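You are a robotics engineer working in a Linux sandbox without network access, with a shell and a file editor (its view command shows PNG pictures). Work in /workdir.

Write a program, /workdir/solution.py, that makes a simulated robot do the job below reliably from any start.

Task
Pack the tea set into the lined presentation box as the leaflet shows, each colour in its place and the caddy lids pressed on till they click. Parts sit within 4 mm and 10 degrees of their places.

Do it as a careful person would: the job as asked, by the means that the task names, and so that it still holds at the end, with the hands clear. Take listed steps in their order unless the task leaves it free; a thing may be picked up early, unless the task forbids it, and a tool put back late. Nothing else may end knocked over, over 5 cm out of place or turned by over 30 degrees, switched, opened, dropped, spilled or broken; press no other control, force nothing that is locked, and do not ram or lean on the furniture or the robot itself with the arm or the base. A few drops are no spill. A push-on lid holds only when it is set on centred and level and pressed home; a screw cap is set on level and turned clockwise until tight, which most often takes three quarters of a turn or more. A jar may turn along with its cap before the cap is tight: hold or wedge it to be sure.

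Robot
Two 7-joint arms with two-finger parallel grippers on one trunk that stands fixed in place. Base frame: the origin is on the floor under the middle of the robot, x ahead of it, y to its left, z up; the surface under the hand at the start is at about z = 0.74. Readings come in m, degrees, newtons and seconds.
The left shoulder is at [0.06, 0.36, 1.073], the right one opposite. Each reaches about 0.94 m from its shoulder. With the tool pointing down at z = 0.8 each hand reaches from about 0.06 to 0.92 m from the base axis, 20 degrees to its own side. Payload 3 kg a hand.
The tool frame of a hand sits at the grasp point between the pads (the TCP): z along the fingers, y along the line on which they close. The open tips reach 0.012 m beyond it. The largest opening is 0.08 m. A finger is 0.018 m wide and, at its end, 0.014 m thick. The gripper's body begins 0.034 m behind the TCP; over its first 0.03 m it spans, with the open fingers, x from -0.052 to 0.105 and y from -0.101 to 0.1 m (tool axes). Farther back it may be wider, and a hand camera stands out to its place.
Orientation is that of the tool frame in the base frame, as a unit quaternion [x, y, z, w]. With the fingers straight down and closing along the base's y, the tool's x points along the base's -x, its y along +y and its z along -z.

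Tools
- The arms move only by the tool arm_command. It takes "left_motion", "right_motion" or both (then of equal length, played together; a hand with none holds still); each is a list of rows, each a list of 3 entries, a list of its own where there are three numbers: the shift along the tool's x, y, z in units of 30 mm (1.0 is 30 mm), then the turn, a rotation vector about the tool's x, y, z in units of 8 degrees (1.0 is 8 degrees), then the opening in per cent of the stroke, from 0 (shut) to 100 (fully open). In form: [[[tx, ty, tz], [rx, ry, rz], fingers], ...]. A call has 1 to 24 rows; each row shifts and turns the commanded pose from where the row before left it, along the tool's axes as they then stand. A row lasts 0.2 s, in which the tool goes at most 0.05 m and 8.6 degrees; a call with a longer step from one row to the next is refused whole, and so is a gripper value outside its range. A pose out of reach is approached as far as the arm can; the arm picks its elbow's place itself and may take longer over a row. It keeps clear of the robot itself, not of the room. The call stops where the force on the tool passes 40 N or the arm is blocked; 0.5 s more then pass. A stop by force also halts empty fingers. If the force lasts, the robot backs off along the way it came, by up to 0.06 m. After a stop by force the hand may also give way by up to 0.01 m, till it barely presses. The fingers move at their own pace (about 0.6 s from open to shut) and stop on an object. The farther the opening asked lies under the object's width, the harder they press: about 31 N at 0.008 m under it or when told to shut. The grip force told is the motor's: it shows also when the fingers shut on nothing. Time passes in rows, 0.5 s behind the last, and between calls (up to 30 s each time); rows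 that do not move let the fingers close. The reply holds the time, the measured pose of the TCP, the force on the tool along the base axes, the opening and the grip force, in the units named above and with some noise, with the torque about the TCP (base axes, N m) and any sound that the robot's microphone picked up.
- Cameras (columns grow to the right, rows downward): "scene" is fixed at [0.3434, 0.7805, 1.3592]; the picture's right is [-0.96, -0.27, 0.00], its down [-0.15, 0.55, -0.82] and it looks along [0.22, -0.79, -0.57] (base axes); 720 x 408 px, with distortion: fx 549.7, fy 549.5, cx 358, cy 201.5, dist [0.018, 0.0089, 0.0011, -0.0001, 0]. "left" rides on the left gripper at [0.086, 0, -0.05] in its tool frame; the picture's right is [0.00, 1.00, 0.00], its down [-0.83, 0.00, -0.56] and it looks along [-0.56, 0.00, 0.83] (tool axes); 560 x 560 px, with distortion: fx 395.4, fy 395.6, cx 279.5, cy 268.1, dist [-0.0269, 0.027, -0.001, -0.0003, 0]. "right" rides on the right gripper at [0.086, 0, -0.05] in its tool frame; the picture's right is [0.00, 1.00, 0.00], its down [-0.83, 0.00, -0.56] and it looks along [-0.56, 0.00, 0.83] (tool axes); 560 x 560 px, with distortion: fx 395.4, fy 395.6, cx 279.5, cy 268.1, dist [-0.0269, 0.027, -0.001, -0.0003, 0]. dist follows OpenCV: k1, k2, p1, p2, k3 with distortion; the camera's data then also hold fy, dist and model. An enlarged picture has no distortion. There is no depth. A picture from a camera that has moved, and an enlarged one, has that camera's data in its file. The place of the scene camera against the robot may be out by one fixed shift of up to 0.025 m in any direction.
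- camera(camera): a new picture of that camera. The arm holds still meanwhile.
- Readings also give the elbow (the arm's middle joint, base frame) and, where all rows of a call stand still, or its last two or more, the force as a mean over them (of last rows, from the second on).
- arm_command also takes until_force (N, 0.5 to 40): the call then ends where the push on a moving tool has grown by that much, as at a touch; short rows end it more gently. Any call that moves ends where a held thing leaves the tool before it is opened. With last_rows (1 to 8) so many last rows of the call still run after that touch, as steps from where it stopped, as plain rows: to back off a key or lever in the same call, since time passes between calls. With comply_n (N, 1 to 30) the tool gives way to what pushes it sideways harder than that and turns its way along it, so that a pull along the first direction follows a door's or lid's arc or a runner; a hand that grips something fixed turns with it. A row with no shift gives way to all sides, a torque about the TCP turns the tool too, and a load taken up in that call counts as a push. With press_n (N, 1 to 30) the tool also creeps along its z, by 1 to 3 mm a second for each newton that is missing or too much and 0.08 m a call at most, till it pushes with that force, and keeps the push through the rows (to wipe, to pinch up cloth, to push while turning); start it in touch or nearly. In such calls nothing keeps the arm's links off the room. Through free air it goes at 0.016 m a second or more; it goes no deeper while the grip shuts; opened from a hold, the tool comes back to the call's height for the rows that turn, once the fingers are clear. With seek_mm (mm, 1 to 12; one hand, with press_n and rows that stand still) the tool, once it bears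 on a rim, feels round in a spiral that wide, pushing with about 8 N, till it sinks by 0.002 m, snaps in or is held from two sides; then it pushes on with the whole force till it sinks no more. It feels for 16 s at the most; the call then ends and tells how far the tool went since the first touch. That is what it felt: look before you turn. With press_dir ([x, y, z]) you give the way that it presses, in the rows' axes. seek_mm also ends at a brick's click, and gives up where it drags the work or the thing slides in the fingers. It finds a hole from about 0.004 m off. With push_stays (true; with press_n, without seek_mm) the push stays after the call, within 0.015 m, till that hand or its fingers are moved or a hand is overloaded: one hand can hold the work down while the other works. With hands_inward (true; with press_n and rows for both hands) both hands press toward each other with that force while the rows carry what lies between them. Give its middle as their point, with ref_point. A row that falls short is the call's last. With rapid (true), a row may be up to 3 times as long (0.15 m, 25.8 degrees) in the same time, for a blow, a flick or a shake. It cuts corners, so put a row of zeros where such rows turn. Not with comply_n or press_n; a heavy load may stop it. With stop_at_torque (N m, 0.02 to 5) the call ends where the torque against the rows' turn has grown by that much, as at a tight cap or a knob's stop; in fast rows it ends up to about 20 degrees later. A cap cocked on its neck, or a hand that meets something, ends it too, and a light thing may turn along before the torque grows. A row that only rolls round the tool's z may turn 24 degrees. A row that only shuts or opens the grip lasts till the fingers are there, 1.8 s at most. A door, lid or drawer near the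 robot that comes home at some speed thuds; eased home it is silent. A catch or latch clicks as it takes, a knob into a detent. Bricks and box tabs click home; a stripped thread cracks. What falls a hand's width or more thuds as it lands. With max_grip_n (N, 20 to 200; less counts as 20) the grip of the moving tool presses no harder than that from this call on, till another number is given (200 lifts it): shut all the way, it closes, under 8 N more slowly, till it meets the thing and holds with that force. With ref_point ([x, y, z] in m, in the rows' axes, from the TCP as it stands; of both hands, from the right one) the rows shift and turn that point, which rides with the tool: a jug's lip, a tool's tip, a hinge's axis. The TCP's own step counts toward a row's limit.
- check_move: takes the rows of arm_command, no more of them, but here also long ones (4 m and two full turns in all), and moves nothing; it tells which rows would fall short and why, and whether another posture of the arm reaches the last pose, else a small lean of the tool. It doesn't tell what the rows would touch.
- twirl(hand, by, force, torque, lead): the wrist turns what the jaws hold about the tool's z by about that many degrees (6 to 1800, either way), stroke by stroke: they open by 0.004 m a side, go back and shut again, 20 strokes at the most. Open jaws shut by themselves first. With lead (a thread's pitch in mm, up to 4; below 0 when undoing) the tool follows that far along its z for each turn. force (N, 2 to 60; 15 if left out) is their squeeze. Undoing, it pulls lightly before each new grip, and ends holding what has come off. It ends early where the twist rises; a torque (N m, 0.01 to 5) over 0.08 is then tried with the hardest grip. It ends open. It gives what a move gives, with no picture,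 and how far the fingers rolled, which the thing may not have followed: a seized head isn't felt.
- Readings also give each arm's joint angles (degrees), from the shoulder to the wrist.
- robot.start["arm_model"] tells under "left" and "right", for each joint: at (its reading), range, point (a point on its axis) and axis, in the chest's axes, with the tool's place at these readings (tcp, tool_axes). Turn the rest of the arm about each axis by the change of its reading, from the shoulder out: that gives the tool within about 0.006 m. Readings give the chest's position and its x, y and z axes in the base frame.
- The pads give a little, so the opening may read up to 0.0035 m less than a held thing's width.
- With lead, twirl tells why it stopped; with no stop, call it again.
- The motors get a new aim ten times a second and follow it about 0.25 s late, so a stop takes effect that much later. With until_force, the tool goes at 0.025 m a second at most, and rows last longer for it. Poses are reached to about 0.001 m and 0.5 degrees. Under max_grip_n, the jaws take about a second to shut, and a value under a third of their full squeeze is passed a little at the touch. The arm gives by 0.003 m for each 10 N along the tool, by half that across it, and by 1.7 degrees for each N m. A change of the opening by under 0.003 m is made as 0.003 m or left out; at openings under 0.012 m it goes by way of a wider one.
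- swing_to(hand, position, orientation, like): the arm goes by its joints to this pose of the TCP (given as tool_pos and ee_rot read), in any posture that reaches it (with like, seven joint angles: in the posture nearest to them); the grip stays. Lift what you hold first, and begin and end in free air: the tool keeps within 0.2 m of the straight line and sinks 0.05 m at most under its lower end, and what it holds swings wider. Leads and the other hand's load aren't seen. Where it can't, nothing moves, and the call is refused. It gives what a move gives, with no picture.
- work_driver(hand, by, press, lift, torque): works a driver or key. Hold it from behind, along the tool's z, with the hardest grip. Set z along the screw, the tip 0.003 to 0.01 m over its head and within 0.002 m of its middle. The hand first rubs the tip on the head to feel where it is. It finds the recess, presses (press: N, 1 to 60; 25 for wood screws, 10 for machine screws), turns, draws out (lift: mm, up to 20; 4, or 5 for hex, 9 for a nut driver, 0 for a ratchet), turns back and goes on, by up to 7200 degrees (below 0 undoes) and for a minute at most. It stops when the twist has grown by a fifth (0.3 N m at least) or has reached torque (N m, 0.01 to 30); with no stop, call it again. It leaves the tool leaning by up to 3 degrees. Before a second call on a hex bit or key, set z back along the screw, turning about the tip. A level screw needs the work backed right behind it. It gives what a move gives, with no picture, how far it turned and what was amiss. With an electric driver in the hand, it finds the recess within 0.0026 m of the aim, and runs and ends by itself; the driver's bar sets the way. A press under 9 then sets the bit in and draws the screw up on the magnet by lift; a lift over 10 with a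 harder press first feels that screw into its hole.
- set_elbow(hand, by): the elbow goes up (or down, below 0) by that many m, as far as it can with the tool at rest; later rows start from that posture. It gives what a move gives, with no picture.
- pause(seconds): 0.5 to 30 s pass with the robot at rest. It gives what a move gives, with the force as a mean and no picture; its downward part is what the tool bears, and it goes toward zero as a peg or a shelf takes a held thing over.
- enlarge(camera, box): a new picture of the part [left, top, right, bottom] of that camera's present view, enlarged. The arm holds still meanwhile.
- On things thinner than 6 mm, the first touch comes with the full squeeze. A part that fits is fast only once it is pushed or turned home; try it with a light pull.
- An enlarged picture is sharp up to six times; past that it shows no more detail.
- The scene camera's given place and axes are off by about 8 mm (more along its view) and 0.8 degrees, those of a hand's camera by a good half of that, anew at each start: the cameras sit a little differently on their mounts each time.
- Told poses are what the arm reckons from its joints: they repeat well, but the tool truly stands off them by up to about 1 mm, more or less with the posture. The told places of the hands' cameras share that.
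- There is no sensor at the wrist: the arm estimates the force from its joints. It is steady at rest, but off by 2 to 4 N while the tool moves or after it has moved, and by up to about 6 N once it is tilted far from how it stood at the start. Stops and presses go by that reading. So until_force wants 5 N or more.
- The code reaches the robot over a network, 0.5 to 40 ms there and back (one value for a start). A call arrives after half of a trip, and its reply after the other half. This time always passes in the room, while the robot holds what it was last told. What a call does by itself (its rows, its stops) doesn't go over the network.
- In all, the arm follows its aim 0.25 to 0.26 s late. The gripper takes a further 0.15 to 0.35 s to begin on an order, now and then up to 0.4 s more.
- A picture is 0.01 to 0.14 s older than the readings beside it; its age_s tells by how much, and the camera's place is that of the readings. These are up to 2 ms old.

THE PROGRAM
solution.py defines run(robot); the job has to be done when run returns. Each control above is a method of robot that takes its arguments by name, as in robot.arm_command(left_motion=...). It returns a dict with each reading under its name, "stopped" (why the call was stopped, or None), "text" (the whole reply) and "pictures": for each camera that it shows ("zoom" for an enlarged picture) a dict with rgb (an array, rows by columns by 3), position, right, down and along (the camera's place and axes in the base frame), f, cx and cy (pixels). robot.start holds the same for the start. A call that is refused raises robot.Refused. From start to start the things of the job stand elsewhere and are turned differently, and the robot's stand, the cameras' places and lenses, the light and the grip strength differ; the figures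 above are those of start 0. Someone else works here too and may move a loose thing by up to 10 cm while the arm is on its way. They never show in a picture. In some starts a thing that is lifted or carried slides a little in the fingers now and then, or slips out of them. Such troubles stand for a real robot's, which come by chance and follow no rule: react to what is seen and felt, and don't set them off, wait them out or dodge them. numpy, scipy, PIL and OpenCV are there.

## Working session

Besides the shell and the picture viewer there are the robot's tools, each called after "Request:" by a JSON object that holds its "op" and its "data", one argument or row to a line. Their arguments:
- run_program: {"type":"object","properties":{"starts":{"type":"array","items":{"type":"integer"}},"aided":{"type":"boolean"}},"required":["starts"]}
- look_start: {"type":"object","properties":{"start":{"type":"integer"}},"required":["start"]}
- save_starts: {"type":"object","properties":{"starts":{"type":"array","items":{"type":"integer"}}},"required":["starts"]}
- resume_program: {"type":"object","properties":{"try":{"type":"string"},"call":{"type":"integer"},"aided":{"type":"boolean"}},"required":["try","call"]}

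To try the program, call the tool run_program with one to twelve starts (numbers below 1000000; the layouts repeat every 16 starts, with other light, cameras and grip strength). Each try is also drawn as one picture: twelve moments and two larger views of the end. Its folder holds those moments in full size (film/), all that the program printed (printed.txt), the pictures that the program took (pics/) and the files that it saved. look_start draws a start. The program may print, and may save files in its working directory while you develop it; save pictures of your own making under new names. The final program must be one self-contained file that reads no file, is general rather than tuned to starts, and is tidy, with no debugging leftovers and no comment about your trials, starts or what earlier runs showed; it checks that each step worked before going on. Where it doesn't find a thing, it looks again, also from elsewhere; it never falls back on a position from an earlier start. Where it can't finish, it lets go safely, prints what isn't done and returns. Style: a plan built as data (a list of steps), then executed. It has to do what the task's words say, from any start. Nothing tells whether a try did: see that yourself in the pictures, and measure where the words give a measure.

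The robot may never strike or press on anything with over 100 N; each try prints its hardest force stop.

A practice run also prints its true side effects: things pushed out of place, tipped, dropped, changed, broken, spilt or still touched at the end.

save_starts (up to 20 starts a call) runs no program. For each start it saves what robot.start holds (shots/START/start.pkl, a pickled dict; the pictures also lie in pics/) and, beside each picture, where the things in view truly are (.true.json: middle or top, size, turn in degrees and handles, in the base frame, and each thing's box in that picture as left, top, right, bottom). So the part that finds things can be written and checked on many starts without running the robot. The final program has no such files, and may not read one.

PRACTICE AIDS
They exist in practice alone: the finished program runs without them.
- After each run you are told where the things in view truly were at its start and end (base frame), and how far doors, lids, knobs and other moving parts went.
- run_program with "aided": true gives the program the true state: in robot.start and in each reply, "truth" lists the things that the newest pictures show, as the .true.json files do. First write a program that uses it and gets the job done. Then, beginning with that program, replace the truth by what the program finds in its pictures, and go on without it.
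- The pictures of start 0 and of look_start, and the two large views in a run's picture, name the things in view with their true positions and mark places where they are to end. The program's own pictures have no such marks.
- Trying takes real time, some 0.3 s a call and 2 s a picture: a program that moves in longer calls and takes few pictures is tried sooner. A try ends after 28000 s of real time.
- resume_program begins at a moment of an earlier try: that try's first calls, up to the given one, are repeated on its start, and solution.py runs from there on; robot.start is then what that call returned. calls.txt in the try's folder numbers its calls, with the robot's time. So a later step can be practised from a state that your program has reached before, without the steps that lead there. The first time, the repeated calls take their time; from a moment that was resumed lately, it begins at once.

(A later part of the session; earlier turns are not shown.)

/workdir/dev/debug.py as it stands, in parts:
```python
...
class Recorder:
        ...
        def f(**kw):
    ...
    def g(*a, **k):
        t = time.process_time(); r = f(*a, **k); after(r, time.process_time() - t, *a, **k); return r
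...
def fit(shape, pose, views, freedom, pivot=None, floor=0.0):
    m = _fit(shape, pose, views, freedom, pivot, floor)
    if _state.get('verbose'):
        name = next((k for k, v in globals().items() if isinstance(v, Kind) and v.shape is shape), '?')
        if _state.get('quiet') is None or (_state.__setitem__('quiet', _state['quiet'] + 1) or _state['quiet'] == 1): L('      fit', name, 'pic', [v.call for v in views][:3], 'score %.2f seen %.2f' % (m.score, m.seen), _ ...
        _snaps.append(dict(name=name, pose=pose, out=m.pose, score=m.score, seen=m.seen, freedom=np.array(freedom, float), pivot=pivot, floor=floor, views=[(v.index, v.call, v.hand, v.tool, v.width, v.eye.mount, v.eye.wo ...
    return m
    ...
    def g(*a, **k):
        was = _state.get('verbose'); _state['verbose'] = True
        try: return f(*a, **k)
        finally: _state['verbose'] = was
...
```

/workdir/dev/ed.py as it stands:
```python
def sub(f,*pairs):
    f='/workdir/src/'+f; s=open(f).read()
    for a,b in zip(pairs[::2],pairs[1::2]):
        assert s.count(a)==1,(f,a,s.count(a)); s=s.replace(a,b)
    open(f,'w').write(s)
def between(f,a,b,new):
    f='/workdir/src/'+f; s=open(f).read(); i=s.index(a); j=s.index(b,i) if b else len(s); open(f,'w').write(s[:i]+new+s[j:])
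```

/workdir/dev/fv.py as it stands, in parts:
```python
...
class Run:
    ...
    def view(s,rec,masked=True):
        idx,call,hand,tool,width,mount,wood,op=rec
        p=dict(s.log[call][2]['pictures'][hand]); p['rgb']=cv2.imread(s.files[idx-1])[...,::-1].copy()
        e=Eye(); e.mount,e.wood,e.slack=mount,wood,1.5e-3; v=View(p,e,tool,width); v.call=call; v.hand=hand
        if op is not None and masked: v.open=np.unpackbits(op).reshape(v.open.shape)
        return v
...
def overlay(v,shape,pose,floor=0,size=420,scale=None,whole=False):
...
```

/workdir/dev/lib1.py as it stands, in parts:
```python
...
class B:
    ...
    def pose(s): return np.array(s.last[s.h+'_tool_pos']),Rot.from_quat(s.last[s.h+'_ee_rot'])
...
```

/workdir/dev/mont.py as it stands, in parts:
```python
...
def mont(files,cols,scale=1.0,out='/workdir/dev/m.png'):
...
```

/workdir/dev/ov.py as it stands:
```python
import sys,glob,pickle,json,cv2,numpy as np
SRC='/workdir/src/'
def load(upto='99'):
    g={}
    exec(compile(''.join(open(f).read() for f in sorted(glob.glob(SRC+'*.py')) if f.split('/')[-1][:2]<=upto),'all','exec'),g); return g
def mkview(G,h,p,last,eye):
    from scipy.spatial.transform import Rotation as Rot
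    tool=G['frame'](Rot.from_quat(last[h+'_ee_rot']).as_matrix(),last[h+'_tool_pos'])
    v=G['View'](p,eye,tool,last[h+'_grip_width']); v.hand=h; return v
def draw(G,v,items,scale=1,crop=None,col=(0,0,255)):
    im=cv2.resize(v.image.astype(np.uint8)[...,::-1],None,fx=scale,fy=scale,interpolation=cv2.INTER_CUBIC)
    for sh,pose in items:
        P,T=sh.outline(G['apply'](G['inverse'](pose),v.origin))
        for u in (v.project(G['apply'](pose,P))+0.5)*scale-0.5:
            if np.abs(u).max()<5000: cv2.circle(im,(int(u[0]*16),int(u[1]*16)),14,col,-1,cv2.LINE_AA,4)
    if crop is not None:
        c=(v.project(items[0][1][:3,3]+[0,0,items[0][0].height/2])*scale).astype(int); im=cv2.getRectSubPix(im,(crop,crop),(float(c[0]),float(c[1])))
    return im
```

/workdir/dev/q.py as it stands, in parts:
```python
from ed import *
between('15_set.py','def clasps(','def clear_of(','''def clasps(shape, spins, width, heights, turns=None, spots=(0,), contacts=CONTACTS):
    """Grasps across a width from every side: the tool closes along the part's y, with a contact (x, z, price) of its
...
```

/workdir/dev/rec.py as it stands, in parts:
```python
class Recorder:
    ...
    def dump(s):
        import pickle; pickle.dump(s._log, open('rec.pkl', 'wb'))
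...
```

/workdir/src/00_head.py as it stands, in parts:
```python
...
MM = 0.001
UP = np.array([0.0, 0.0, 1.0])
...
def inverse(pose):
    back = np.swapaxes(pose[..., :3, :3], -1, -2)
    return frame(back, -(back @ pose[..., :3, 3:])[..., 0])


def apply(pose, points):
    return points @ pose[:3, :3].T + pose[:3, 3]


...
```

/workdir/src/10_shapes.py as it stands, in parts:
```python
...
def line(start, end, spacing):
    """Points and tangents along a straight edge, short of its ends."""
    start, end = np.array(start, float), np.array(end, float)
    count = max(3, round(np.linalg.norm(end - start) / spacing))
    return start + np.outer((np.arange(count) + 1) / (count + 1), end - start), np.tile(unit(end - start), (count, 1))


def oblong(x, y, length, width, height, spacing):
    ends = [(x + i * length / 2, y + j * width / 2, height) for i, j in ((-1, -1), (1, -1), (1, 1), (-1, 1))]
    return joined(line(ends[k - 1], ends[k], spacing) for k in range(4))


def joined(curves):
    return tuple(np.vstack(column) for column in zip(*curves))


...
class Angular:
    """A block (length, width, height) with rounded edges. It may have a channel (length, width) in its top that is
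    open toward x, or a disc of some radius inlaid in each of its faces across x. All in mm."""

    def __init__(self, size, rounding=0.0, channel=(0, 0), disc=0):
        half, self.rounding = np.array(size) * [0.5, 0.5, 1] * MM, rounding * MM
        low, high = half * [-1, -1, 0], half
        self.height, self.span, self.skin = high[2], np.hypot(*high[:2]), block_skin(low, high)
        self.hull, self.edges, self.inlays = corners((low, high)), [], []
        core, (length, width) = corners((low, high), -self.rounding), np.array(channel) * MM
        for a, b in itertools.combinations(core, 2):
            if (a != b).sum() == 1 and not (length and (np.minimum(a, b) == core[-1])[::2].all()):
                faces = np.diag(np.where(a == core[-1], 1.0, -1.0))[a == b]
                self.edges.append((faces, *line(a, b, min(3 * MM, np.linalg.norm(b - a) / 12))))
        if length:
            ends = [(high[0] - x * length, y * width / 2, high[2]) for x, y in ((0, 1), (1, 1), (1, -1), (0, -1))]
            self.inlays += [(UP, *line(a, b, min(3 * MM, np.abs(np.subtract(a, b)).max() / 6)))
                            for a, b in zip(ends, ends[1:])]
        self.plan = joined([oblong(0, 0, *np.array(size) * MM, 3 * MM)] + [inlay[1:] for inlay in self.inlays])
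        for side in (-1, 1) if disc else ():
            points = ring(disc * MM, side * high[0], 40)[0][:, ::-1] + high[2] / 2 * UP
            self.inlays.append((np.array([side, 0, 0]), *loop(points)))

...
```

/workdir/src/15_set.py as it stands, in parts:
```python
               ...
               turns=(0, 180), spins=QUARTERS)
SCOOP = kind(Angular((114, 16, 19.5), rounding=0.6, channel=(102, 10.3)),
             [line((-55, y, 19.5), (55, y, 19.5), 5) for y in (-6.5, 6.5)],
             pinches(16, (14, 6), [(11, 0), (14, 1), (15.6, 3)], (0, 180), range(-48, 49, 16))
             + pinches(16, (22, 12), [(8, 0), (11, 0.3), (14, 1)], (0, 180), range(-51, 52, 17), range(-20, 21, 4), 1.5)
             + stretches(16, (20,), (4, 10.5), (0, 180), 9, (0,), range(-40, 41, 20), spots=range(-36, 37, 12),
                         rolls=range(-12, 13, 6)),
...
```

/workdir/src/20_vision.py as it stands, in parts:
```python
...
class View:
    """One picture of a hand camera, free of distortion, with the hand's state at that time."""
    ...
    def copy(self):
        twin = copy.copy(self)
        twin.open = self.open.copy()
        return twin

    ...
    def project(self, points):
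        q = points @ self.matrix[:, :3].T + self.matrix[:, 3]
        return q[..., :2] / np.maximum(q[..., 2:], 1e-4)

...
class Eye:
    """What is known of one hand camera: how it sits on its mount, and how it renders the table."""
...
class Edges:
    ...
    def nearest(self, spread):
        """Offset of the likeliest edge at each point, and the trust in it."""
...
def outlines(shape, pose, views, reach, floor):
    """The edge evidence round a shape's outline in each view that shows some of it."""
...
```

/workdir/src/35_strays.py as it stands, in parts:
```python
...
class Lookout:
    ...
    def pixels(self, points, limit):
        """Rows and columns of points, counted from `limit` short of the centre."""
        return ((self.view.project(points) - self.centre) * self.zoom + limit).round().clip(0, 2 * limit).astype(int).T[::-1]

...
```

```bash
cd /workdir/dev; export OMP_NUM_THREADS=1 OPENBLAS_NUM_THREADS=1; python3 - <<'E'
from fv import *
R=Run('032_start102'); ims=[]
for call in (353,358,362,364,366,369,371,373):
    F=[f for f in R.fits if f['name']=='SCOOP' and any(v[1]==call for v in f['views'])]; f=max(F,key=lambda f:f['score']) if call==353 else F[0]
    v=R.view([v for v in f['views'] if v[1]==call][0],False)
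    k=0.36e-3; plane=f['out']@np.array([[k,0,-.075],[0,-k,.03],[0,0,.0195],[0,0,1]])
    im=cv2.warpPerspective(v.image,v.matrix@plane,(420,170),flags=cv2.INTER_CUBIC|cv2.WARP_INVERSE_MAP).clip(0,255).astype(np.uint8)[...,::-1].copy()
    cv2.putText(im,'%d eye %s'%(call,(apply(inverse(f['out']),v.origin)*1e3).round()),(4,14),0,.5,(255,255,255),1); ims.append(im)
mont(ims,3,1,'a.png')
E
```

```text
(no output)
```

View /workdir/dev/a.png

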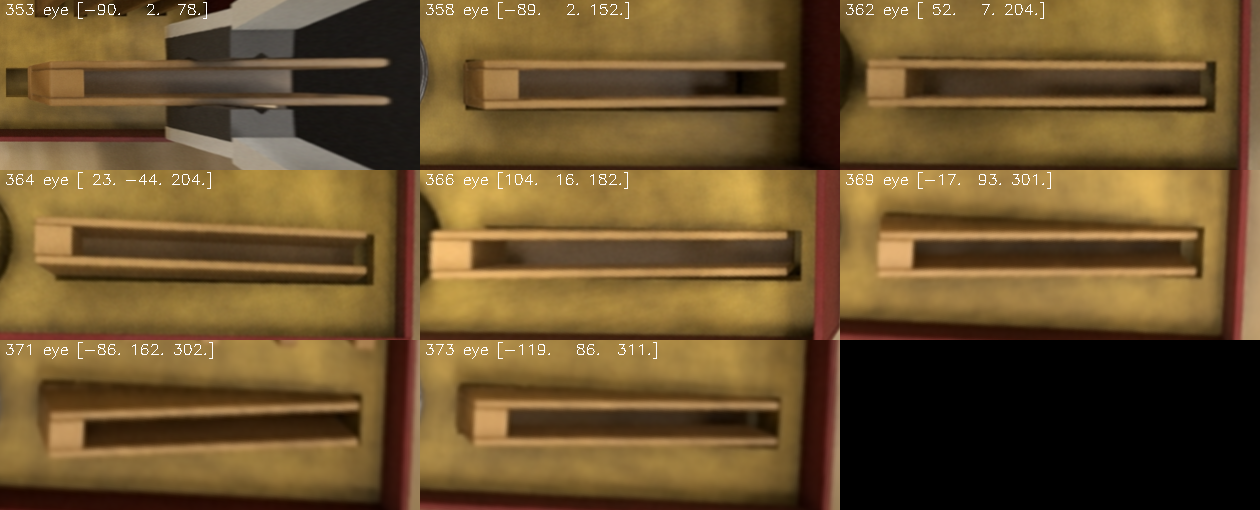

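```bash
cd /workdir/dev; export OMP_NUM_THREADS=1 OPENBLAS_NUM_THREADS=1; cat ../src/20_vision.py
```

```text
# ---------------------------------------------------------------------------
# Pictures
# ---------------------------------------------------------------------------

OPPONENT = np.array([[1 / 3, 1 / 3, 1 / 3], [1, -1, 0], [0.5, 0.5, -1]]).T


class View:
    """One picture of a hand camera, free of distortion, with the hand's state at that time."""

    def __init__(self, picture, eye, tool, width):
        self.eye, self.tool, self.width = eye, tool, width
        self.lens = np.array([[picture["f"], 0, picture["cx"] - 0.5],
                              [0, picture.get("fy", picture["f"]), picture["cy"] - 0.5], [0, 0, 1]])
        self.size = picture["rgb"].shape[1::-1]
        grid = cv2.initUndistortRectifyMap(self.lens, np.array(picture.get("dist", [0.0] * 5), float),
                                           None, self.lens, self.size, cv2.CV_32FC1)
        smooth = cv2.GaussianBlur(picture["rgb"].astype(np.float32), (0, 0), 0.7)
        self.image = cv2.remap(smooth, *grid, cv2.INTER_CUBIC, borderMode=cv2.BORDER_REPLICATE).clip(0, 255)
        axes = np.array([picture["right"], picture["down"], picture["along"]], float).T
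        self.told = frame(Rotation.from_matrix(axes).as_matrix(), picture["position"])
        self.place()

    def place(self):
        """Apply the camera's mounting correction and blank out the fingers."""
        self.pose = self.told @ self.eye.mount
        self.origin = self.pose[:3, 3]
        self.matrix = self.lens @ inverse(self.pose)[:3]
        self.open = np.zeros(self.size[::-1], np.uint8)
        self.open[4:-4, 4:-4] = 1
        for box in finger_boxes(self.width):
            self.blank(apply(self.tool, corners(box, self.eye.slack)))

    def copy(self):
        twin = copy.copy(self)
        twin.open = self.open.copy()
        return twin

    def blank(self, points):
        """Ignore the part of the picture that these points' hull covers."""
        points = points[(points - self.origin) @ self.pose[:3, 2] > 0.01]
        if len(points):
            cv2.fillConvexPoly(self.open, cv2.convexHull(self.project(points).round().astype(np.int32)), 0)

    def strike(self, shape, pose, floor):
        """Ignore the edges of a shape at this pose."""
        for edges in outlines(shape, pose, [self], 0, floor):
            along = edges.across[:, None, ::-1] * [[-3, 3], [3, -3]]
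            cv2.polylines(self.open, (edges.pixels[:, None] + along).round().astype(np.int32), False, 0, 2)

    def covers(self, pose, span):
        """Whether anything within the span of a pose may be in the picture."""
        depth = (pose[:3, 3] - self.origin) @ self.pose[:3, 2]
        return depth > 0.02 and np.abs(self.project(pose[:3, 3]) / self.size - 0.5).max() < 0.5 + span / depth

    def project(self, points):
        q = points @ self.matrix[:, :3].T + self.matrix[:, 3]
        return q[..., :2] / np.maximum(q[..., 2:], 1e-4)

    def shows(self, pixels):
        u, v = (np.clip(pixels[..., k], 0, self.size[k] - 1).round().astype(int) for k in (0, 1))
        return self.open[v, u] > 0

    def sample(self, pixels):
        grid = pixels.astype(np.float32).reshape(len(pixels), -1, 2)
        values = cv2.remap(self.image, grid, None, cv2.INTER_LINEAR, borderMode=cv2.BORDER_REPLICATE)
        return values.reshape(*pixels.shape[:-1], 3)

    def flatten(self, chart, height):
        """The picture laid onto a level plane, and where on it the picture is of use."""
        plane = np.array([[0, chart.cell, chart.low[0]], [chart.cell, 0, chart.low[1]], [0, 0, height], [0, 0, 1]])
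        warp, size = self.matrix @ plane, chart.shape[::-1]
        flat = cv2.warpPerspective(self.image, warp, size, flags=cv2.INTER_LINEAR | cv2.WARP_INVERSE_MAP)
        seen = cv2.warpPerspective(self.open, warp, size, flags=cv2.INTER_NEAREST | cv2.WARP_INVERSE_MAP)
        rows, columns = np.ogrid[:size[1], :size[0]]
        ahead = warp[2, 0] * columns + warp[2, 1] * rows + warp[2, 2] > 0.03
        return flat, (cv2.erode(seen, np.ones((3, 3))) > 0) & ahead


class Eye:
    """What is known of one hand camera: how it sits on its mount, and how it renders the table."""

    def __init__(self):
        self.mount = np.eye(4)
        self.slack = 8 * MM
        self.wood = None


class Chart:
    """A grid over a part of the table; rows run along x, columns along y."""

    def __init__(self, low, high, cell):
        self.low, self.cell = np.array(low, float), cell
        self.shape = tuple(int(n) + 1 for n in (np.array(high) - self.low) / cell)

    def places(self, rows, columns):
        return self.low + self.cell * np.stack([rows, columns], -1)


class Edges:
    """How strongly a picture changes across a predicted outline, on either side of it."""
    STEP = 0.5

    def __init__(self, view, points, tangents, reach):
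        pixels = view.project(points)
        along = unit(view.project(points + 1e-4 * tangents) - pixels)
        across = along[:, ::-1] * [1, -1]
        keep = view.shows(pixels) & view.shows(pixels + 3 * across) & view.shows(pixels - 3 * across)
        self.view, self.points, self.pixels, self.across = view, points[keep], pixels[keep], across[keep]
        self.middle = int(reach / self.STEP)
        self.offsets = np.arange(-self.middle, self.middle + 1) * self.STEP
        self.strength = np.zeros((0, len(self.offsets)))
        if keep.any():
            steps = np.arange(-self.middle - 1, self.middle + 2) * self.STEP
            line = self.pixels[:, None] + steps[:, None] * self.across[:, None]
            colours = sum(view.sample(line + k * along[keep, None]) for k in (-1.2, 0, 1.2)) / 3
            self.strength = np.linalg.norm(colours[:, 2:] - colours[:, :-2], axis=2)
            self.strength /= colours.mean((1, 2))[:, None] + 60

    def slopes(self, twists, pivot):
        """Pixels across the outline for a unit of each twist about the pivot."""
        shifts = twists[:, None, :3] + np.cross(twists[:, None, 3:], self.points - pivot)
        return ((self.view.project(self.points + 1e-5 * shifts) - self.pixels) * self.across).sum(2).T / 1e-5

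    def support(self, offsets, blur):
        """Total evidence of an edge for each column of trial offsets, which may be out by the blur."""
        index = (offsets / self.STEP + self.middle).round().clip(0, 2 * self.middle).astype(int)
        evidence = self.strength / (self.strength + 0.03 + 0.5 * self.strength.max(1, keepdims=True, initial=0))
        return np.take_along_axis(gaussian_filter1d(evidence, blur / self.STEP), index, 1).sum(0)

    def nearest(self, spread):
        """Offset of the likeliest edge at each point, and the trust in it."""
        g = self.strength
        peak = np.zeros_like(g)
        peak[:, 1:-1] = g[:, 1:-1] * (g[:, 1:-1] >= g[:, :-2]) * (g[:, 1:-1] > g[:, 2:])
        best = (peak * np.exp(-0.5 * (self.offsets / spread) ** 2)).argmax(1).clip(1, g.shape[1] - 2)
        rows = np.arange(len(g))
        before, at, after = g[rows, best - 1], g[rows, best], g[rows, best + 1]
        fine = np.clip(0.5 * (before - after) / np.minimum(before - 2 * at + after, -1e-9), -1, 1)
        found = peak[rows, best] ** 2
        return self.offsets[best] + self.STEP * fine, found / (found + 0.022 ** 2)


def outlines(shape, pose, views, reach, floor):
    """The edge evidence round a shape's outline in each view that shows some of it."""
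    found = []
    for view in views:
        if not view.covers(pose, shape.span):
            continue
        points, tangents = shape.outline(apply(inverse(pose), view.origin))
        points, tangents = apply(pose, points), tangents @ pose[:3, :3].T
        above = points[:, 2] > floor
        pixels = reach * view.lens[0, 0] / np.linalg.norm(view.origin - pose[:3, 3])
        edges = Edges(view, points[above], tangents[above], 4 + min(pixels, 60))
        if len(edges.points) >= 8:
            edges.share = len(edges.points) / above.sum()
            found.append(edges)
    return found


Match = namedtuple("Match", "pose score seen count", defaults=(0.0, 0.0, 0))


def fit(shape, pose, views, freedom, pivot=None, floor=0.0):
    """Move a shape till its outline lies on the pictures' edges.

    freedom holds the twists by which the pose may be off, each as large as it is likely to get.
    The match tells which share of the outline found an edge, and how many whole outlines, and points, were in view.
    """
    freedom = np.array(freedom, float)
    pivot = pose[:3, 3] if pivot is None else pivot
    reach = np.linalg.norm(freedom[:, :3], axis=1).max() + shape.span * np.linalg.norm(freedom[:, 3:], axis=1).max()
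    amounts, span, blur = np.zeros(len(freedom)), 1.0, np.inf
    while blur > 0.6:
        groups = outlines(shape, twisted(pose, amounts @ freedom, pivot), views, 1.2 * span * reach, floor)
        if not groups:
            return Match(pose)
        slopes = [edges.slopes(freedom, pivot) for edges in groups]
        effect = span * np.sqrt((np.vstack(slopes) ** 2).mean(0))
        counts = np.ceil(np.clip(effect / 0.6, 1, (3000 ** (1 / len(freedom)) - 1) / 2)).astype(int)
        steps = np.stack(np.meshgrid(*[np.linspace(-span, span, 2 * n + 1) for n in counts])).reshape(len(freedom), -1)
        blur = np.linalg.norm(effect / counts) / 3.5
        support = sum(edges.support(slope @ steps, blur) for edges, slope in zip(groups, slopes))
        trials = amounts[:, None] + steps
        amounts, span = trials[:, (support * (1 - 0.04 * (trials ** 2).sum(0))).argmax()], span / 2
    for spread in (2.0, 1.5, 1.0, None):
        moved = twisted(pose, amounts @ freedom, pivot)
        groups = outlines(shape, moved, views, 0, floor)
        if not groups:
            return Match(pose)
        offsets, trust = np.hstack([edges.nearest(spread or 1.0) for edges in groups])
        if spread is None:
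            hits = trust * np.exp(-(offsets / 1.5) ** 4)
            return Match(moved, hits.mean(), sum(edges.share for edges in groups), len(hits))
        slope = np.vstack([edges.slopes(freedom, pivot) for edges in groups])
        amounts = amounts + robust_step(slope, offsets, trust, 0.5 * spread, amounts)


def robust_step(slope, offsets, trust, scale, amounts):
    """Least squares that discounts outliers and holds the amounts near zero where the edges say little."""
    step = np.zeros(slope.shape[1])
    for _ in range(5):
        weight = trust / (1 + ((offsets - slope @ step) / scale) ** 2)
        step = np.linalg.solve(slope.T @ (slope * weight[:, None]) + 2 * np.eye(len(step)),
                               slope.T @ (weight * offsets) - 2 * amounts)
    return step


def on_table(shift, turn=0.0):
    """The freedom of a thing that stands on a level surface."""
    twists = [[shift, 0, 0, 0, 0, 0], [0, shift, 0, 0, 0, 0]]
    return twists + [[0, 0, 0, 0, 0, np.radians(turn)]] if turn else twists


def edge_directions(image):
    """Direction (as a doubled angle) and clearness of the edge at each pixel."""
    image = np.log(image + 40)
    gx, gy = cv2.Sobel(image, -1, 0, 1, scale=1 / 8), cv2.Sobel(image, -1, 1, 0, scale=1 / 8)
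    xx, yy, xy = (cv2.transform(product, np.ones((1, 3))) for product in (gx * gx, gy * gy, gx * gy))
    return (xx - yy + 2j * xy) / (xx + yy + 0.05 ** 2)


def edge_field(views, chart, height):
    """The edges on which the views agree at this height."""
    total, weights = np.zeros(chart.shape, np.complex64), np.full(chart.shape, 0.25, np.float32)
    for view in views:
        flat, seen = view.flatten(chart, height)
        total += seen * edge_directions(flat)
        weights += seen
    return total / weights


def propose(shape, field, chart, foot, count, yaws):
    """The poses at which the shape's level edges agree best with an edge field."""
    points, tangents = shape.plan
    half = int(np.hypot(points[:, 0], points[:, 1]).max() / chart.cell) + 3
    best, turns = np.full(chart.shape, -1, np.float32), np.zeros(chart.shape)
    parts = np.ascontiguousarray(field.real), np.ascontiguousarray(field.imag)
    for yaw in yaws:
        turn = level(0, 0, 0, yaw)
        rows, columns = (apply(turn, points)[:, :2] / chart.cell).round().astype(int).T + half
        direction = -unit(apply(turn, tangents)[:, :2]).dot([1, 1j]) ** 2
        response = 0
        for part, weights in zip(parts, (direction.real, direction.imag)):
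            kernel = np.zeros((2 * half + 1,) * 2, np.float32)
            np.add.at(kernel, (rows, columns), weights / len(weights))
            response = response + cv2.filter2D(part, -1, kernel, borderType=cv2.BORDER_CONSTANT)
        turns[response > best] = yaw
        best = np.maximum(best, response)
    rows, columns = np.nonzero((best == cv2.dilate(best, np.ones((11, 11)))) & (best > 0.1))
    order = np.argsort(-best[rows, columns])[:count]
    return [level(*chart.places(rows[k], columns[k]), foot, turns[rows[k], columns[k]]) for k in order]


def calibrate(views, box, pose, height_doubt):
    """Find how one camera sits on its mount, and the box's pose, from the box's edges in several views."""
    eye = views[0].eye
    sizes = np.diag([8 * MM] * 3 + [0.02] * 3)
    moves = np.diag([0.02, 0.02, height_doubt, 0, 0, 0.1])[[0, 1, 2, 5]]
    amounts = np.r_[np.r_[eye.mount[:3, 3], Rotation.from_matrix(eye.mount[:3, :3]).as_rotvec()] / np.diag(sizes),
                    np.zeros(4)]
    for spread in (8, 6, 4, 3, 2, 1.5, 1, 1):
        moved, slopes, found = twisted(pose, amounts[6:] @ moves, pose[:3, 3]), [], []
        for edges in outlines(box, moved, views, 3 * spread * MM, 0.0):
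            axes = edges.view.pose[:3, :3]
            twists = np.hstack([sizes[:, :3] @ axes.T, sizes[:, 3:] @ axes.T])
            slopes.append(np.hstack([-edges.slopes(twists, edges.view.origin), edges.slopes(moves, moved[:3, 3])]))
            found.append(edges.nearest(spread))
        if not found:
            return Match(pose)
        offsets, trust = np.hstack(found)
        amounts += robust_step(np.vstack(slopes), offsets, trust, 0.4 * spread, amounts)
        eye.mount, eye.slack = twisted(np.eye(4), amounts[:6] @ sizes, np.zeros(3)), 1.5 * MM
        for view in views:
            view.place()
    return fit(box, twisted(pose, amounts[6:] @ moves, pose[:3, 3]), views, on_table(MM, 0.3))


def colours(view, points):
    """The colours of those points that the view shows."""
    pixels = view.project(points)
    return view.sample(pixels[:, None])[:, 0][view.shows(pixels)]


def tint(views, points):
    """Median colour at these points against the table's: (brightness, redness, yellowness) as log ratios."""
    seen = np.vstack([(colours(view, points) + 8) / (view.eye.wood + 8) for view in views])
    return np.median(np.log(seen) @ OPPONENT, axis=0) if len(seen) else np.full(3, np.nan)
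```

```bash
cd /workdir/dev; export OMP_NUM_THREADS=1 OPENBLAS_NUM_THREADS=1; cat > s2.py <<'E'
from fv import *
ims=[]
for d in sorted(glob.glob('/workdir/runs/032_start*')):
    R=Run(d); F=[f for f in R.fits if f['name']=='SCOOP' and f['pivot'] is not None and len(f['views'])==1]
    call=F[-1]['views'][0][1]; F=[f for f in F if f['views'][0][1]==call]; f=max(F,key=lambda f:f['score'])
    v=R.view(f['views'][0]); 
    print(d[-8:],call,' '.join('%.2f:%s'%(g['score'],(apply(inverse(F[0]['pose']),g['out'][:3,3])*1e3).round(1)[::2]) for g in F[:7]),'eye',(apply(inverse(f['out']),v.origin)*1e3).round())
    im=overlay(v,SCOOP.shape,f['out'],0,size=380); cv2.putText(im,'%s %.2f'%(d.split('start')[1],f['score']),(4,14),0,.5,(255,255,255)); ims.append(im)
mont(ims,4,1,'a.png')
E
python3 s2.py
```

```text
start100 363 0.96:[2.3 1.1] eye [137.  -1.  38.]
start102 353 0.72:[ 1.7 -1.1] 0.79:[ 1.6 -2.2] 0.75:[ 2.1 -2.6] 0.58:[-3.  -5.2] 0.49:[ -2.  -12.8] 0.48:[ -1.6 -13.6] 0.52:[  2.1 -19.6] eye [-90.   2.  78.]
start103 340 0.85:[0.1 0.8] 0.74:[ 0.2 -1.5] 0.63:[-2.3 -5.1] 0.59:[-2.9 -6. ] 0.52:[ -1.4 -14.8] 0.51:[  0.  -16.4] 0.50:[  0.5 -16.7] eye [81.  1. 67.]
start104 326 0.78:[ 0.2 -0.2] 0.70:[ 0.5 -2.2] 0.70:[ 0.4 -2.3] 0.48:[ 0.4 -9.9] 0.46:[  0.9 -12.5] 0.45:[  3.5 -14.8] 0.49:[  3.7 -15.4] eye [88.  5. 70.]
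start106 248 0.88:[1.  1.3] 0.84:[ 1.3 -0.4] 0.63:[-3.1 -4.3] 0.46:[ -2.3 -13.7] 0.55:[ -1.  -15.5] 0.56:[ -1.1 -15.6] 0.56:[ -0.2 -16.8] eye [94.  0. 59.]
start107 339 0.68:[ 0.3 -0.6] 0.71:[ 0.3 -1.1] 0.76:[ 0.2 -0.2] 0.65:[ 2.1 -9.8] 0.58:[  3.4 -11.5] 0.48:[ -2.2 -14. ] 0.54:[  0.8 -17.6] eye [-77.  -0.  78.]
start108 306 0.80:[0.5 0.8] 0.80:[0.5 0.7] 0.70:[ 0.7 -1.9] 0.62:[-3.7 -7.6] 0.51:[ -1.2 -10.9] 0.56:[  0.2 -17.1] 0.56:[  0.  -17.3] eye [90.  2. 80.]
start110 343 0.81:[-2.8  0.8] 0.59:[-0.6 -2.9] 0.60:[-0.1 -2.9] 0.47:[-1.  -9.4] 0.51:[ -2.7 -15.1] 0.52:[ -1.  -16.4] 0.53:[ -1.2 -16.7] eye [87.  1. 71.]
start111 348 0.76:[ 0.4 -1. ] 0.74:[-0.6 -2.2] 0.69:[-4.  -8.6] 0.70:[-4.1 -8.8] 0.60:[ -1.2 -15. ] 0.60:[  0.6 -16.2] 0.60:[  0.4 -16.3] eye [86. -3. 64.]
_start96 420 0.88:[0.4 0.3] 0.87:[0.4 0.2] 0.68:[-3.  -7.1] 0.68:[-3.1 -7.3] 0.59:[ -1.5 -15.4] 0.64:[ -0.5 -16.2] 0.62:[  0.3 -17. ] eye [82. -2. 69.]
_start98 271 0.76:[ 0.5 -1. ] 0.69:[-0.9 -2.4] 0.67:[-1.2 -2.9] 0.60:[ 2.2 -3.3] 0.68:[ -0.3 -17.9] 0.69:[ -0.  -18.5] 0.69:[ -0.5 -18.9] eye [ 12.  -3. 106.]
_start99 347 0.89:[ 0.9 -0.3] 0.89:[ 0.9 -0.4] 0.77:[ 1.4 -2.4] 0.60:[-4.  -9.5] 0.50:[  1.9 -11.9] 0.51:[ -0.8 -16.3] 0.57:[  0.1 -17.8] eye [88.  6. 75.]
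```

View /workdir/dev/a.png

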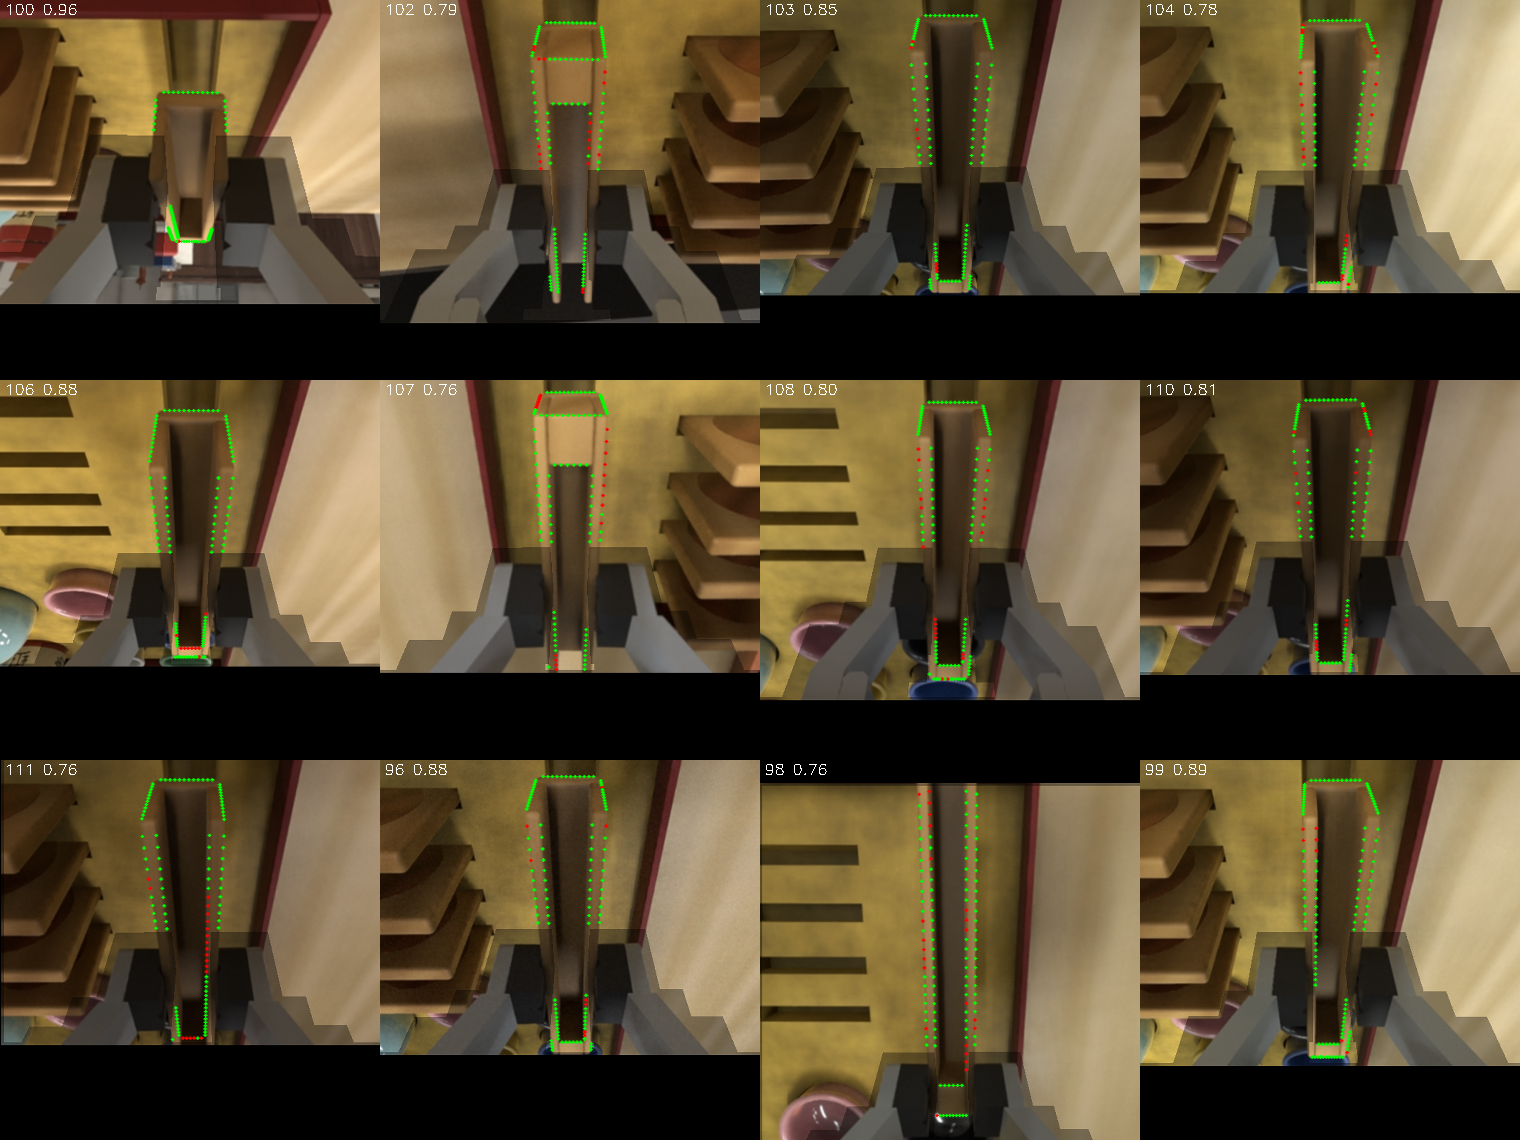

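```bash
cd /workdir/dev; export OMP_NUM_THREADS=1 OPENBLAS_NUM_THREADS=1; cat > s3.py <<'E'
from fv import *
data=[]
for d in sorted(glob.glob('/workdir/runs/032_start*')):
    R=Run(d); seen=set()
    for f in R.fits:
        if f['name']!='SCOOP' or f['score']<.6 or not f['views']: continue
        key=tuple(v[1] for v in f['views'])
        if key in seen: continue
        seen.add(key)
        kind='held' if f['pivot'] is not None else 'box' if f['floor']>0 else 'table'
        data.append(dict(run=d[-3:],kind=kind,f=f,views=[R.view(v) for v in f['views']]))
pickle.dump([(x['run'],x['kind'],x['f'],[dict(v.__dict__,eye=v.eye.__dict__) for v in x['views']]) for x in data],open('scoop.pkl','wb'))
ims=[]
for x in data:
    v=x['views'][0]; print(x['run'],x['kind'],len(x['views']),'%.2f'%x['f']['score'],(apply(inverse(x['f']['out']),v.origin)*1e3).round())
for x in [x for x in data if x['kind']=='held' and x['run'] in('102','107','104')][-3:]+[x for x in data if x['kind']=='table' and len(x['views'])==1][:3]:
    v=x['views'][0]; P=x['f']['pose'] if x['kind']=='held' else x['f']['out']; sg=np.sign(apply(inverse(P),v.origin)[0])
    c=v.project(apply(P,np.array([sg*.045,0,.012]))); k=4; M=np.array([[k,0,250-k*c[0]],[0,k,250-k*c[1]]])
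    im=cv2.warpAffine(v.image.astype(np.uint8)[...,::-1],M,(500,500),flags=cv2.INTER_CUBIC)
    for e in outlines(SCOOP.shape,P,[v],0,0):
        for u in e.pixels@M[:,:2].T+M[:,2]: cv2.circle(im,(int(u[0]*16),int(u[1]*16)),20,(0,255,0),-1,cv2.LINE_AA,4)
    cv2.putText(im,x['run']+x['kind'],(4,14),0,.5,(255,255,255)); ims.append(im)
mont(ims,3,1,'a.png')
E
python3 s3.py | awk '{printf "%s | ", $0} NR%3==0{print ""}'
```

```text
100 table 1 0.92 [142.  -1. 107.] | 100 held 1 0.96 [137.  -1.  38.] | 100 box 1 0.98 [138.  -1. 112.] | 
100 box 3 0.98 [-103.   -6.  303.] | 102 table 1 0.92 [ 19.   1. 157.] | 102 held 1 0.88 [15.  1. 85.] | 
102 held 1 0.82 [15.  1. 85.] | 102 table 1 0.90 [-88.   2. 147.] | 102 held 1 0.72 [-88.   2.  79.] | 
102 box 1 0.69 [-89.   2. 152.] | 102 box 3 0.72 [ 52.   7. 204.] | 102 box 3 0.81 [-17.  93. 301.] | 
103 table 1 0.94 [134. -13. 137.] | 103 held 1 0.85 [81.  1. 67.] | 103 box 1 0.96 [ 82.   0. 141.] | 
103 box 3 0.97 [-99.  -3. 303.] | 104 table 1 0.89 [ 53.  31. 176.] | 104 table 1 0.97 [-56.  53. 185.] | 
104 table 1 0.90 [ 47.  35. 177.] | 104 table 1 0.97 [-57.  53. 185.] | 104 table 1 0.93 [ 89.   3. 139.] | 
104 held 1 0.78 [88.  5. 70.] | 104 box 1 0.97 [ 88.   5. 145.] | 104 box 3 0.97 [-105.   -7.  303.] | 
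106 table 1 0.94 [ 97.  -0. 129.] | 106 held 1 0.88 [94.  0. 59.] | 106 box 1 0.96 [ 95.  -0. 133.] | 
106 box 3 0.97 [-98. -12. 314.] | 107 table 1 0.93 [ -4.  -0. 173.] | 107 held 1 0.76 [ -3.  -0. 103.] | 
107 table 1 0.89 [-78.   1. 149.] | 107 held 1 0.68 [-77.  -1.  78.] | 107 box 1 0.98 [-77.  -1. 152.] | 
107 box 3 0.97 [-99.  -6. 302.] | 108 table 3 0.90 [  13. -180.  338.] | 108 table 3 0.86 [ 444. -118.  352.] | 
108 table 1 0.91 [ 92.   0. 151.] | 108 held 1 0.80 [90.  2. 80.] | 108 box 1 0.98 [ 91.   2. 155.] | 
108 box 3 0.98 [-95. -10. 318.] | 110 table 1 0.87 [ 87.  -9. 162.] | 110 table 1 0.75 [ 81.  -6. 141.] | 
110 held 1 0.81 [87.  1. 71.] | 110 box 1 0.96 [ 88.   1. 146.] | 110 box 3 0.98 [-99.  -7. 307.] | 
111 table 1 0.93 [ 34.   3. 134.] | 111 table 1 0.86 [ 86.  -2. 135.] | 111 held 1 0.76 [86. -3. 64.] | 
111 box 1 0.94 [ 87.  -4. 138.] | 111 box 3 0.98 [-101.   -7.  302.] | t96 table 1 0.93 [  4.   3. 179.] | 
t96 held 1 0.88 [  3.   2. 108.] | t96 table 1 0.94 [ 83.  -2. 139.] | t96 held 1 0.88 [82. -2. 69.] | 
t96 box 1 0.97 [ 83.  -2. 144.] | t96 box 3 0.98 [-103.   -5.  302.] | t98 table 1 0.94 [ 15.  -1. 175.] | 
t98 held 1 0.76 [ 12.  -3. 106.] | t98 box 1 0.97 [ 11.  -2. 181.] | t98 box 3 0.98 [-99.  -7. 299.] | 
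t99 table 1 0.88 [-42. -43. 193.] | t99 table 1 0.90 [ 91.   8. 143.] | t99 held 1 0.89 [88.  6. 75.] | 
t99 box 1 0.98 [ 88.   6. 150.] | t99 box 3 0.98 [-98. -11. 311.] | 
```

View /workdir/dev/a.png

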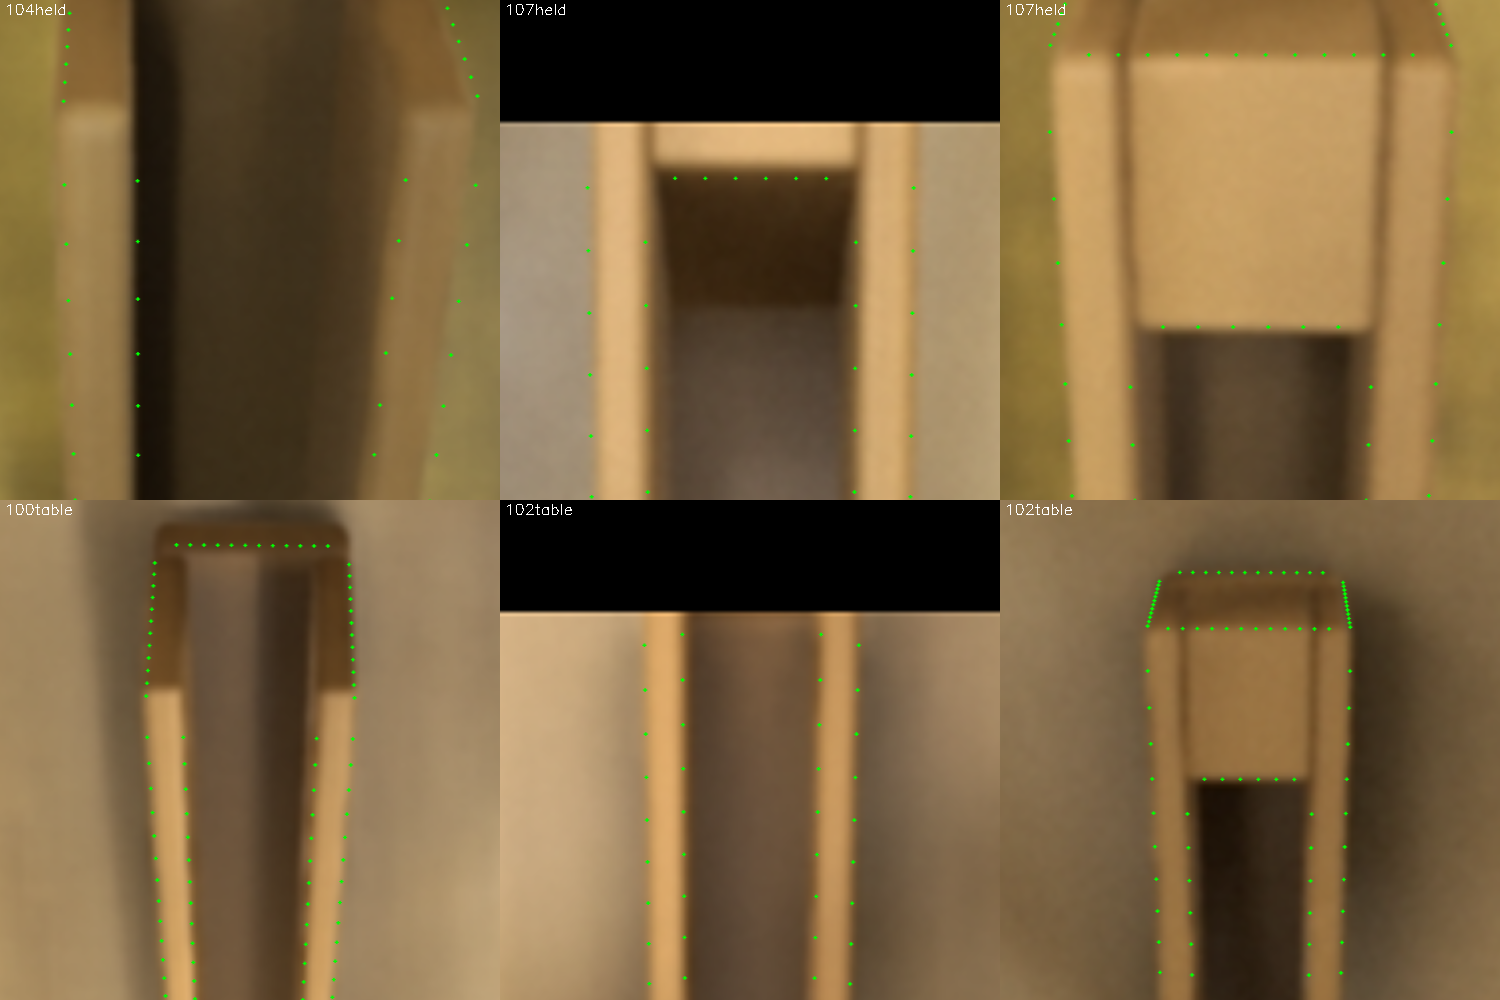

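```bash
cd /workdir/dev; export OMP_NUM_THREADS=1 OPENBLAS_NUM_THREADS=1; python3 - <<'E'
from ed import *
sub('10_shapes.py',
'''    """A block (length, width, height) with rounded edges. It may have a channel (length, width) in its top that is
    open toward x, or a disc of some radius inlaid in each of its faces across x. All in mm."""

    def __init__(self, size, rounding=0.0, channel=(0, 0), disc=0):''',
'''    """A block (length, width, height) with rounded edges. It may have a channel (length, width, depth) in its top
    that is open toward x, or a disc of some radius inlaid in each of its faces across x. All in mm."""

    def __init__(self, size, rounding=0.0, channel=(0, 0, 0), disc=0):''',
'(length, width) = corners','(length, width, depth) = corners',
'''        if length:
            ends = [(high[0] - x * length, y * width / 2, high[2]) for x, y in ((0, 1), (1, 1), (1, -1), (0, -1))]
            self.inlays += [(UP, *line(a, b, min(3 * MM, np.abs(np.subtract(a, b)).max() / 6)))
                            for a, b in zip(ends, ends[1:])]
        self.plan = joined([oblong(0, 0, *np.array(size) * MM, 3 * MM)] + [inlay[1:] for inlay in self.inlays])
''','''        for face, inward in ((UP, [length, 0, 0]), (np.array([1, 0, 0]), depth * UP)) if length else ():
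            ends = [high * [1, 0, 1] - np.multiply(k, inward) + [0, y, 0] for k, y in (
                (0, high[1]), (0, width / 2), (1, width / 2), (1, -width / 2), (0, -width / 2), (0, -high[1]))]
            self.inlays += [(face, *line(a, b, np.clip(np.abs(a - b).max() / 8, MM, 3 * MM)))
                            for a, b in zip(ends, ends[1:])]
        self.plan = joined([oblong(0, 0, *np.array(size) * MM, 3 * MM)] + [inlay[1:] for inlay in self.inlays[1:4]])
''')
sub('15_set.py','channel=(102, 10.3)','channel=(102, 10.3, 16.5)')
E
cat > s4.py <<'E'
from fv import *
def mkv(d):
    v=View.__new__(View); v.__dict__.update(d); e=Eye(); e.__dict__.update(d['eye']); v.eye=e; return v
D=[(r,k,f,[mkv(v) for v in V]) for r,k,f,V in pickle.load(open('scoop.pkl','rb')) if not (r=='102' and k=='box')]
def shape(p): return Angular(p[:3],rounding=p[3],channel=(p[4],p[5],p[6]))
def sharp(sh,pose,V,floor):
    g=outlines(sh,pose,V,0,floor); off,tr=np.hstack([e.nearest(1.0) for e in g]); return (tr*np.exp(-(off/0.8)**2)).mean()
def total(p,show=False):
    sh=shape(p); s=[]
    for r,k,f,V in D:
        fr=f['freedom']*(0.5 if k=='held' else .4)
        m=fit(sh,f['pose'] if k=='held' else f['out'],V,fr if k!='held' else f['freedom'],f['pivot'],f['floor']); s.append(sharp(sh,m.pose,V,f['floor']))
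        if show: print(r,k,len(V),'%.2f>%.2f'%(f['score'],m.score),(apply(inverse(f['pose'] if k=='held' else f['out']),m.pose[:3,3])*1e3).round(1))
    return np.mean(s)
if __name__=='__main__':
    p=np.array([114,16,19.5,.6,102,10.3,16.5]); best=total(p); print(best)
    for step in (.6,.3,.3):
        for i in range(7):
            for sg in (1,-1):
                while True:
                    q=p.copy(); q[i]+=sg*step*(.5 if i in(1,3,5) else 1); t=total(q)
                    if t>best+1e-4: p,best=q,t
                    else: break
        print(p,best,flush=True)
    total(p,True)
E
time python3 s4.py | awk 'NR<5{print;next}{printf "%s | ", $0} NR%3==1{print ""}'
```

```text
0.7236460108564048
[114.   15.7  20.1   0.6 102.   10.3  16.5] 0.7390318370265408
[114.    15.7   19.8    0.45 102.    10.3   16.5 ] 0.7426309389875355
[114.    15.7   19.8    0.45 102.    10.3   16.5 ] 0.7426309389875355
100 table 1 0.92>0.92 [ 2.2 -0.   0. ] | 100 held 1 0.96>0.91 [2.7 0.1 1.1] | 100 box 1 0.98>0.97 [ 1. -0.  0.] | 
100 box 3 0.98>0.98 [-0.1  0.   0. ] | 102 table 1 0.92>0.95 [ 0.2 -0.   0. ] | 102 held 1 0.88>0.90 [ 0.8 -0.   1.7] | 
102 held 1 0.82>0.79 [ 0.8  0.1 -0.2] | 102 table 1 0.90>0.88 [-0.1  0.   0. ] | 102 held 1 0.72>0.78 [ 1.6  0.5 -0.7] | 
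103 table 1 0.94>0.94 [ 0.  -0.1  0. ] | 103 held 1 0.85>0.80 [0.2 0.3 0.9] | 103 box 1 0.96>0.95 [0.2 0.  0. ] | 
103 box 3 0.97>0.97 [-0.   0.1  0. ] | 104 table 1 0.89>0.89 [0.1 0.1 0. ] | 104 table 1 0.97>0.96 [-0.   0.1  0. ] | 
104 table 1 0.90>0.90 [0.1 0.1 0. ] | 104 table 1 0.97>0.97 [-0.   0.1  0. ] | 104 table 1 0.93>0.93 [0.3 0.  0. ] | 
104 held 1 0.78>0.75 [ 0.1  0.3 -0.5] | 104 box 1 0.97>0.96 [ 0.4 -0.   0. ] | 104 box 3 0.97>0.98 [-0.   0.1  0. ] | 
106 table 1 0.94>0.94 [0.8 0.  0. ] | 106 held 1 0.88>0.85 [1.4 0.3 1.1] | 106 box 1 0.96>0.97 [ 0.6 -0.   0. ] | 
106 box 3 0.97>0.97 [-0.1  0.   0. ] | 107 table 1 0.93>0.93 [0.1 0.  0. ] | 107 held 1 0.76>0.83 [-0.6  0.  -0.3] | 
107 table 1 0.89>0.89 [-0.  0.  0.] | 107 held 1 0.68>0.76 [0.1 0.2 0.6] | 107 box 1 0.98>0.98 [-0.1 -0.   0. ] | 
107 box 3 0.97>0.96 [0. 0. 0.] | 108 table 3 0.90>0.90 [ 0.1 -0.2  0. ] | 108 table 3 0.86>0.77 [ 0.1 -0.   0. ] | 
108 table 1 0.91>0.90 [0.1 0.  0. ] | 108 held 1 0.80>0.78 [0.6 0.  0.7] | 108 box 1 0.98>0.97 [ 0.2 -0.   0. ] | 
108 box 3 0.98>0.98 [-0.1  0.1  0. ] | 110 table 1 0.87>0.86 [-0.1 -0.   0. ] | 110 table 1 0.75>0.69 [ 0.4 -0.   0. ] | 
110 held 1 0.81>0.73 [-2.6  0.4  0.8] | 110 box 1 0.96>0.95 [ 0.4 -0.   0. ] | 110 box 3 0.98>0.97 [0. 0. 0.] | 
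111 table 1 0.93>0.96 [0.3 0.  0. ] | 111 table 1 0.86>0.88 [ 0.  -0.1  0. ] | 111 held 1 0.76>0.69 [-0.5  0.8 -2.1] | 
111 box 1 0.94>0.93 [0.5 0.  0. ] | 111 box 3 0.98>0.96 [0.  0.1 0. ] | t96 table 1 0.93>0.95 [0.1 0.1 0. ] | 
t96 held 1 0.88>0.91 [-0.4  0.   0.9] | t96 table 1 0.94>0.88 [-0.1  0.   0. ] | t96 held 1 0.88>0.81 [0.6 0.2 0.3] | 
t96 box 1 0.97>0.97 [ 0.2 -0.   0. ] | t96 box 3 0.98>0.98 [-0.1  0.   0. ] | t98 table 1 0.94>0.94 [0.2 0.  0. ] | 
t98 held 1 0.76>0.82 [ 0.5  0.1 -1.1] | t98 box 1 0.97>0.95 [-0.2 -0.   0. ] | t98 box 3 0.98>0.98 [-0.   0.1  0. ] | 
t99 table 1 0.88>0.88 [-0.1 -0.1  0. ] | t99 table 1 0.90>0.92 [0.7 0.  0. ] | t99 held 1 0.89>0.80 [ 0.8 -0.1 -0.6] | 
t99 box 1 0.98>0.97 [0.3 0.  0. ] | t99 box 3 0.98>0.98 [-0.  0.  0.] | 
real	1m19.764s
user	1m18.002s
sys	0m1.733s
```

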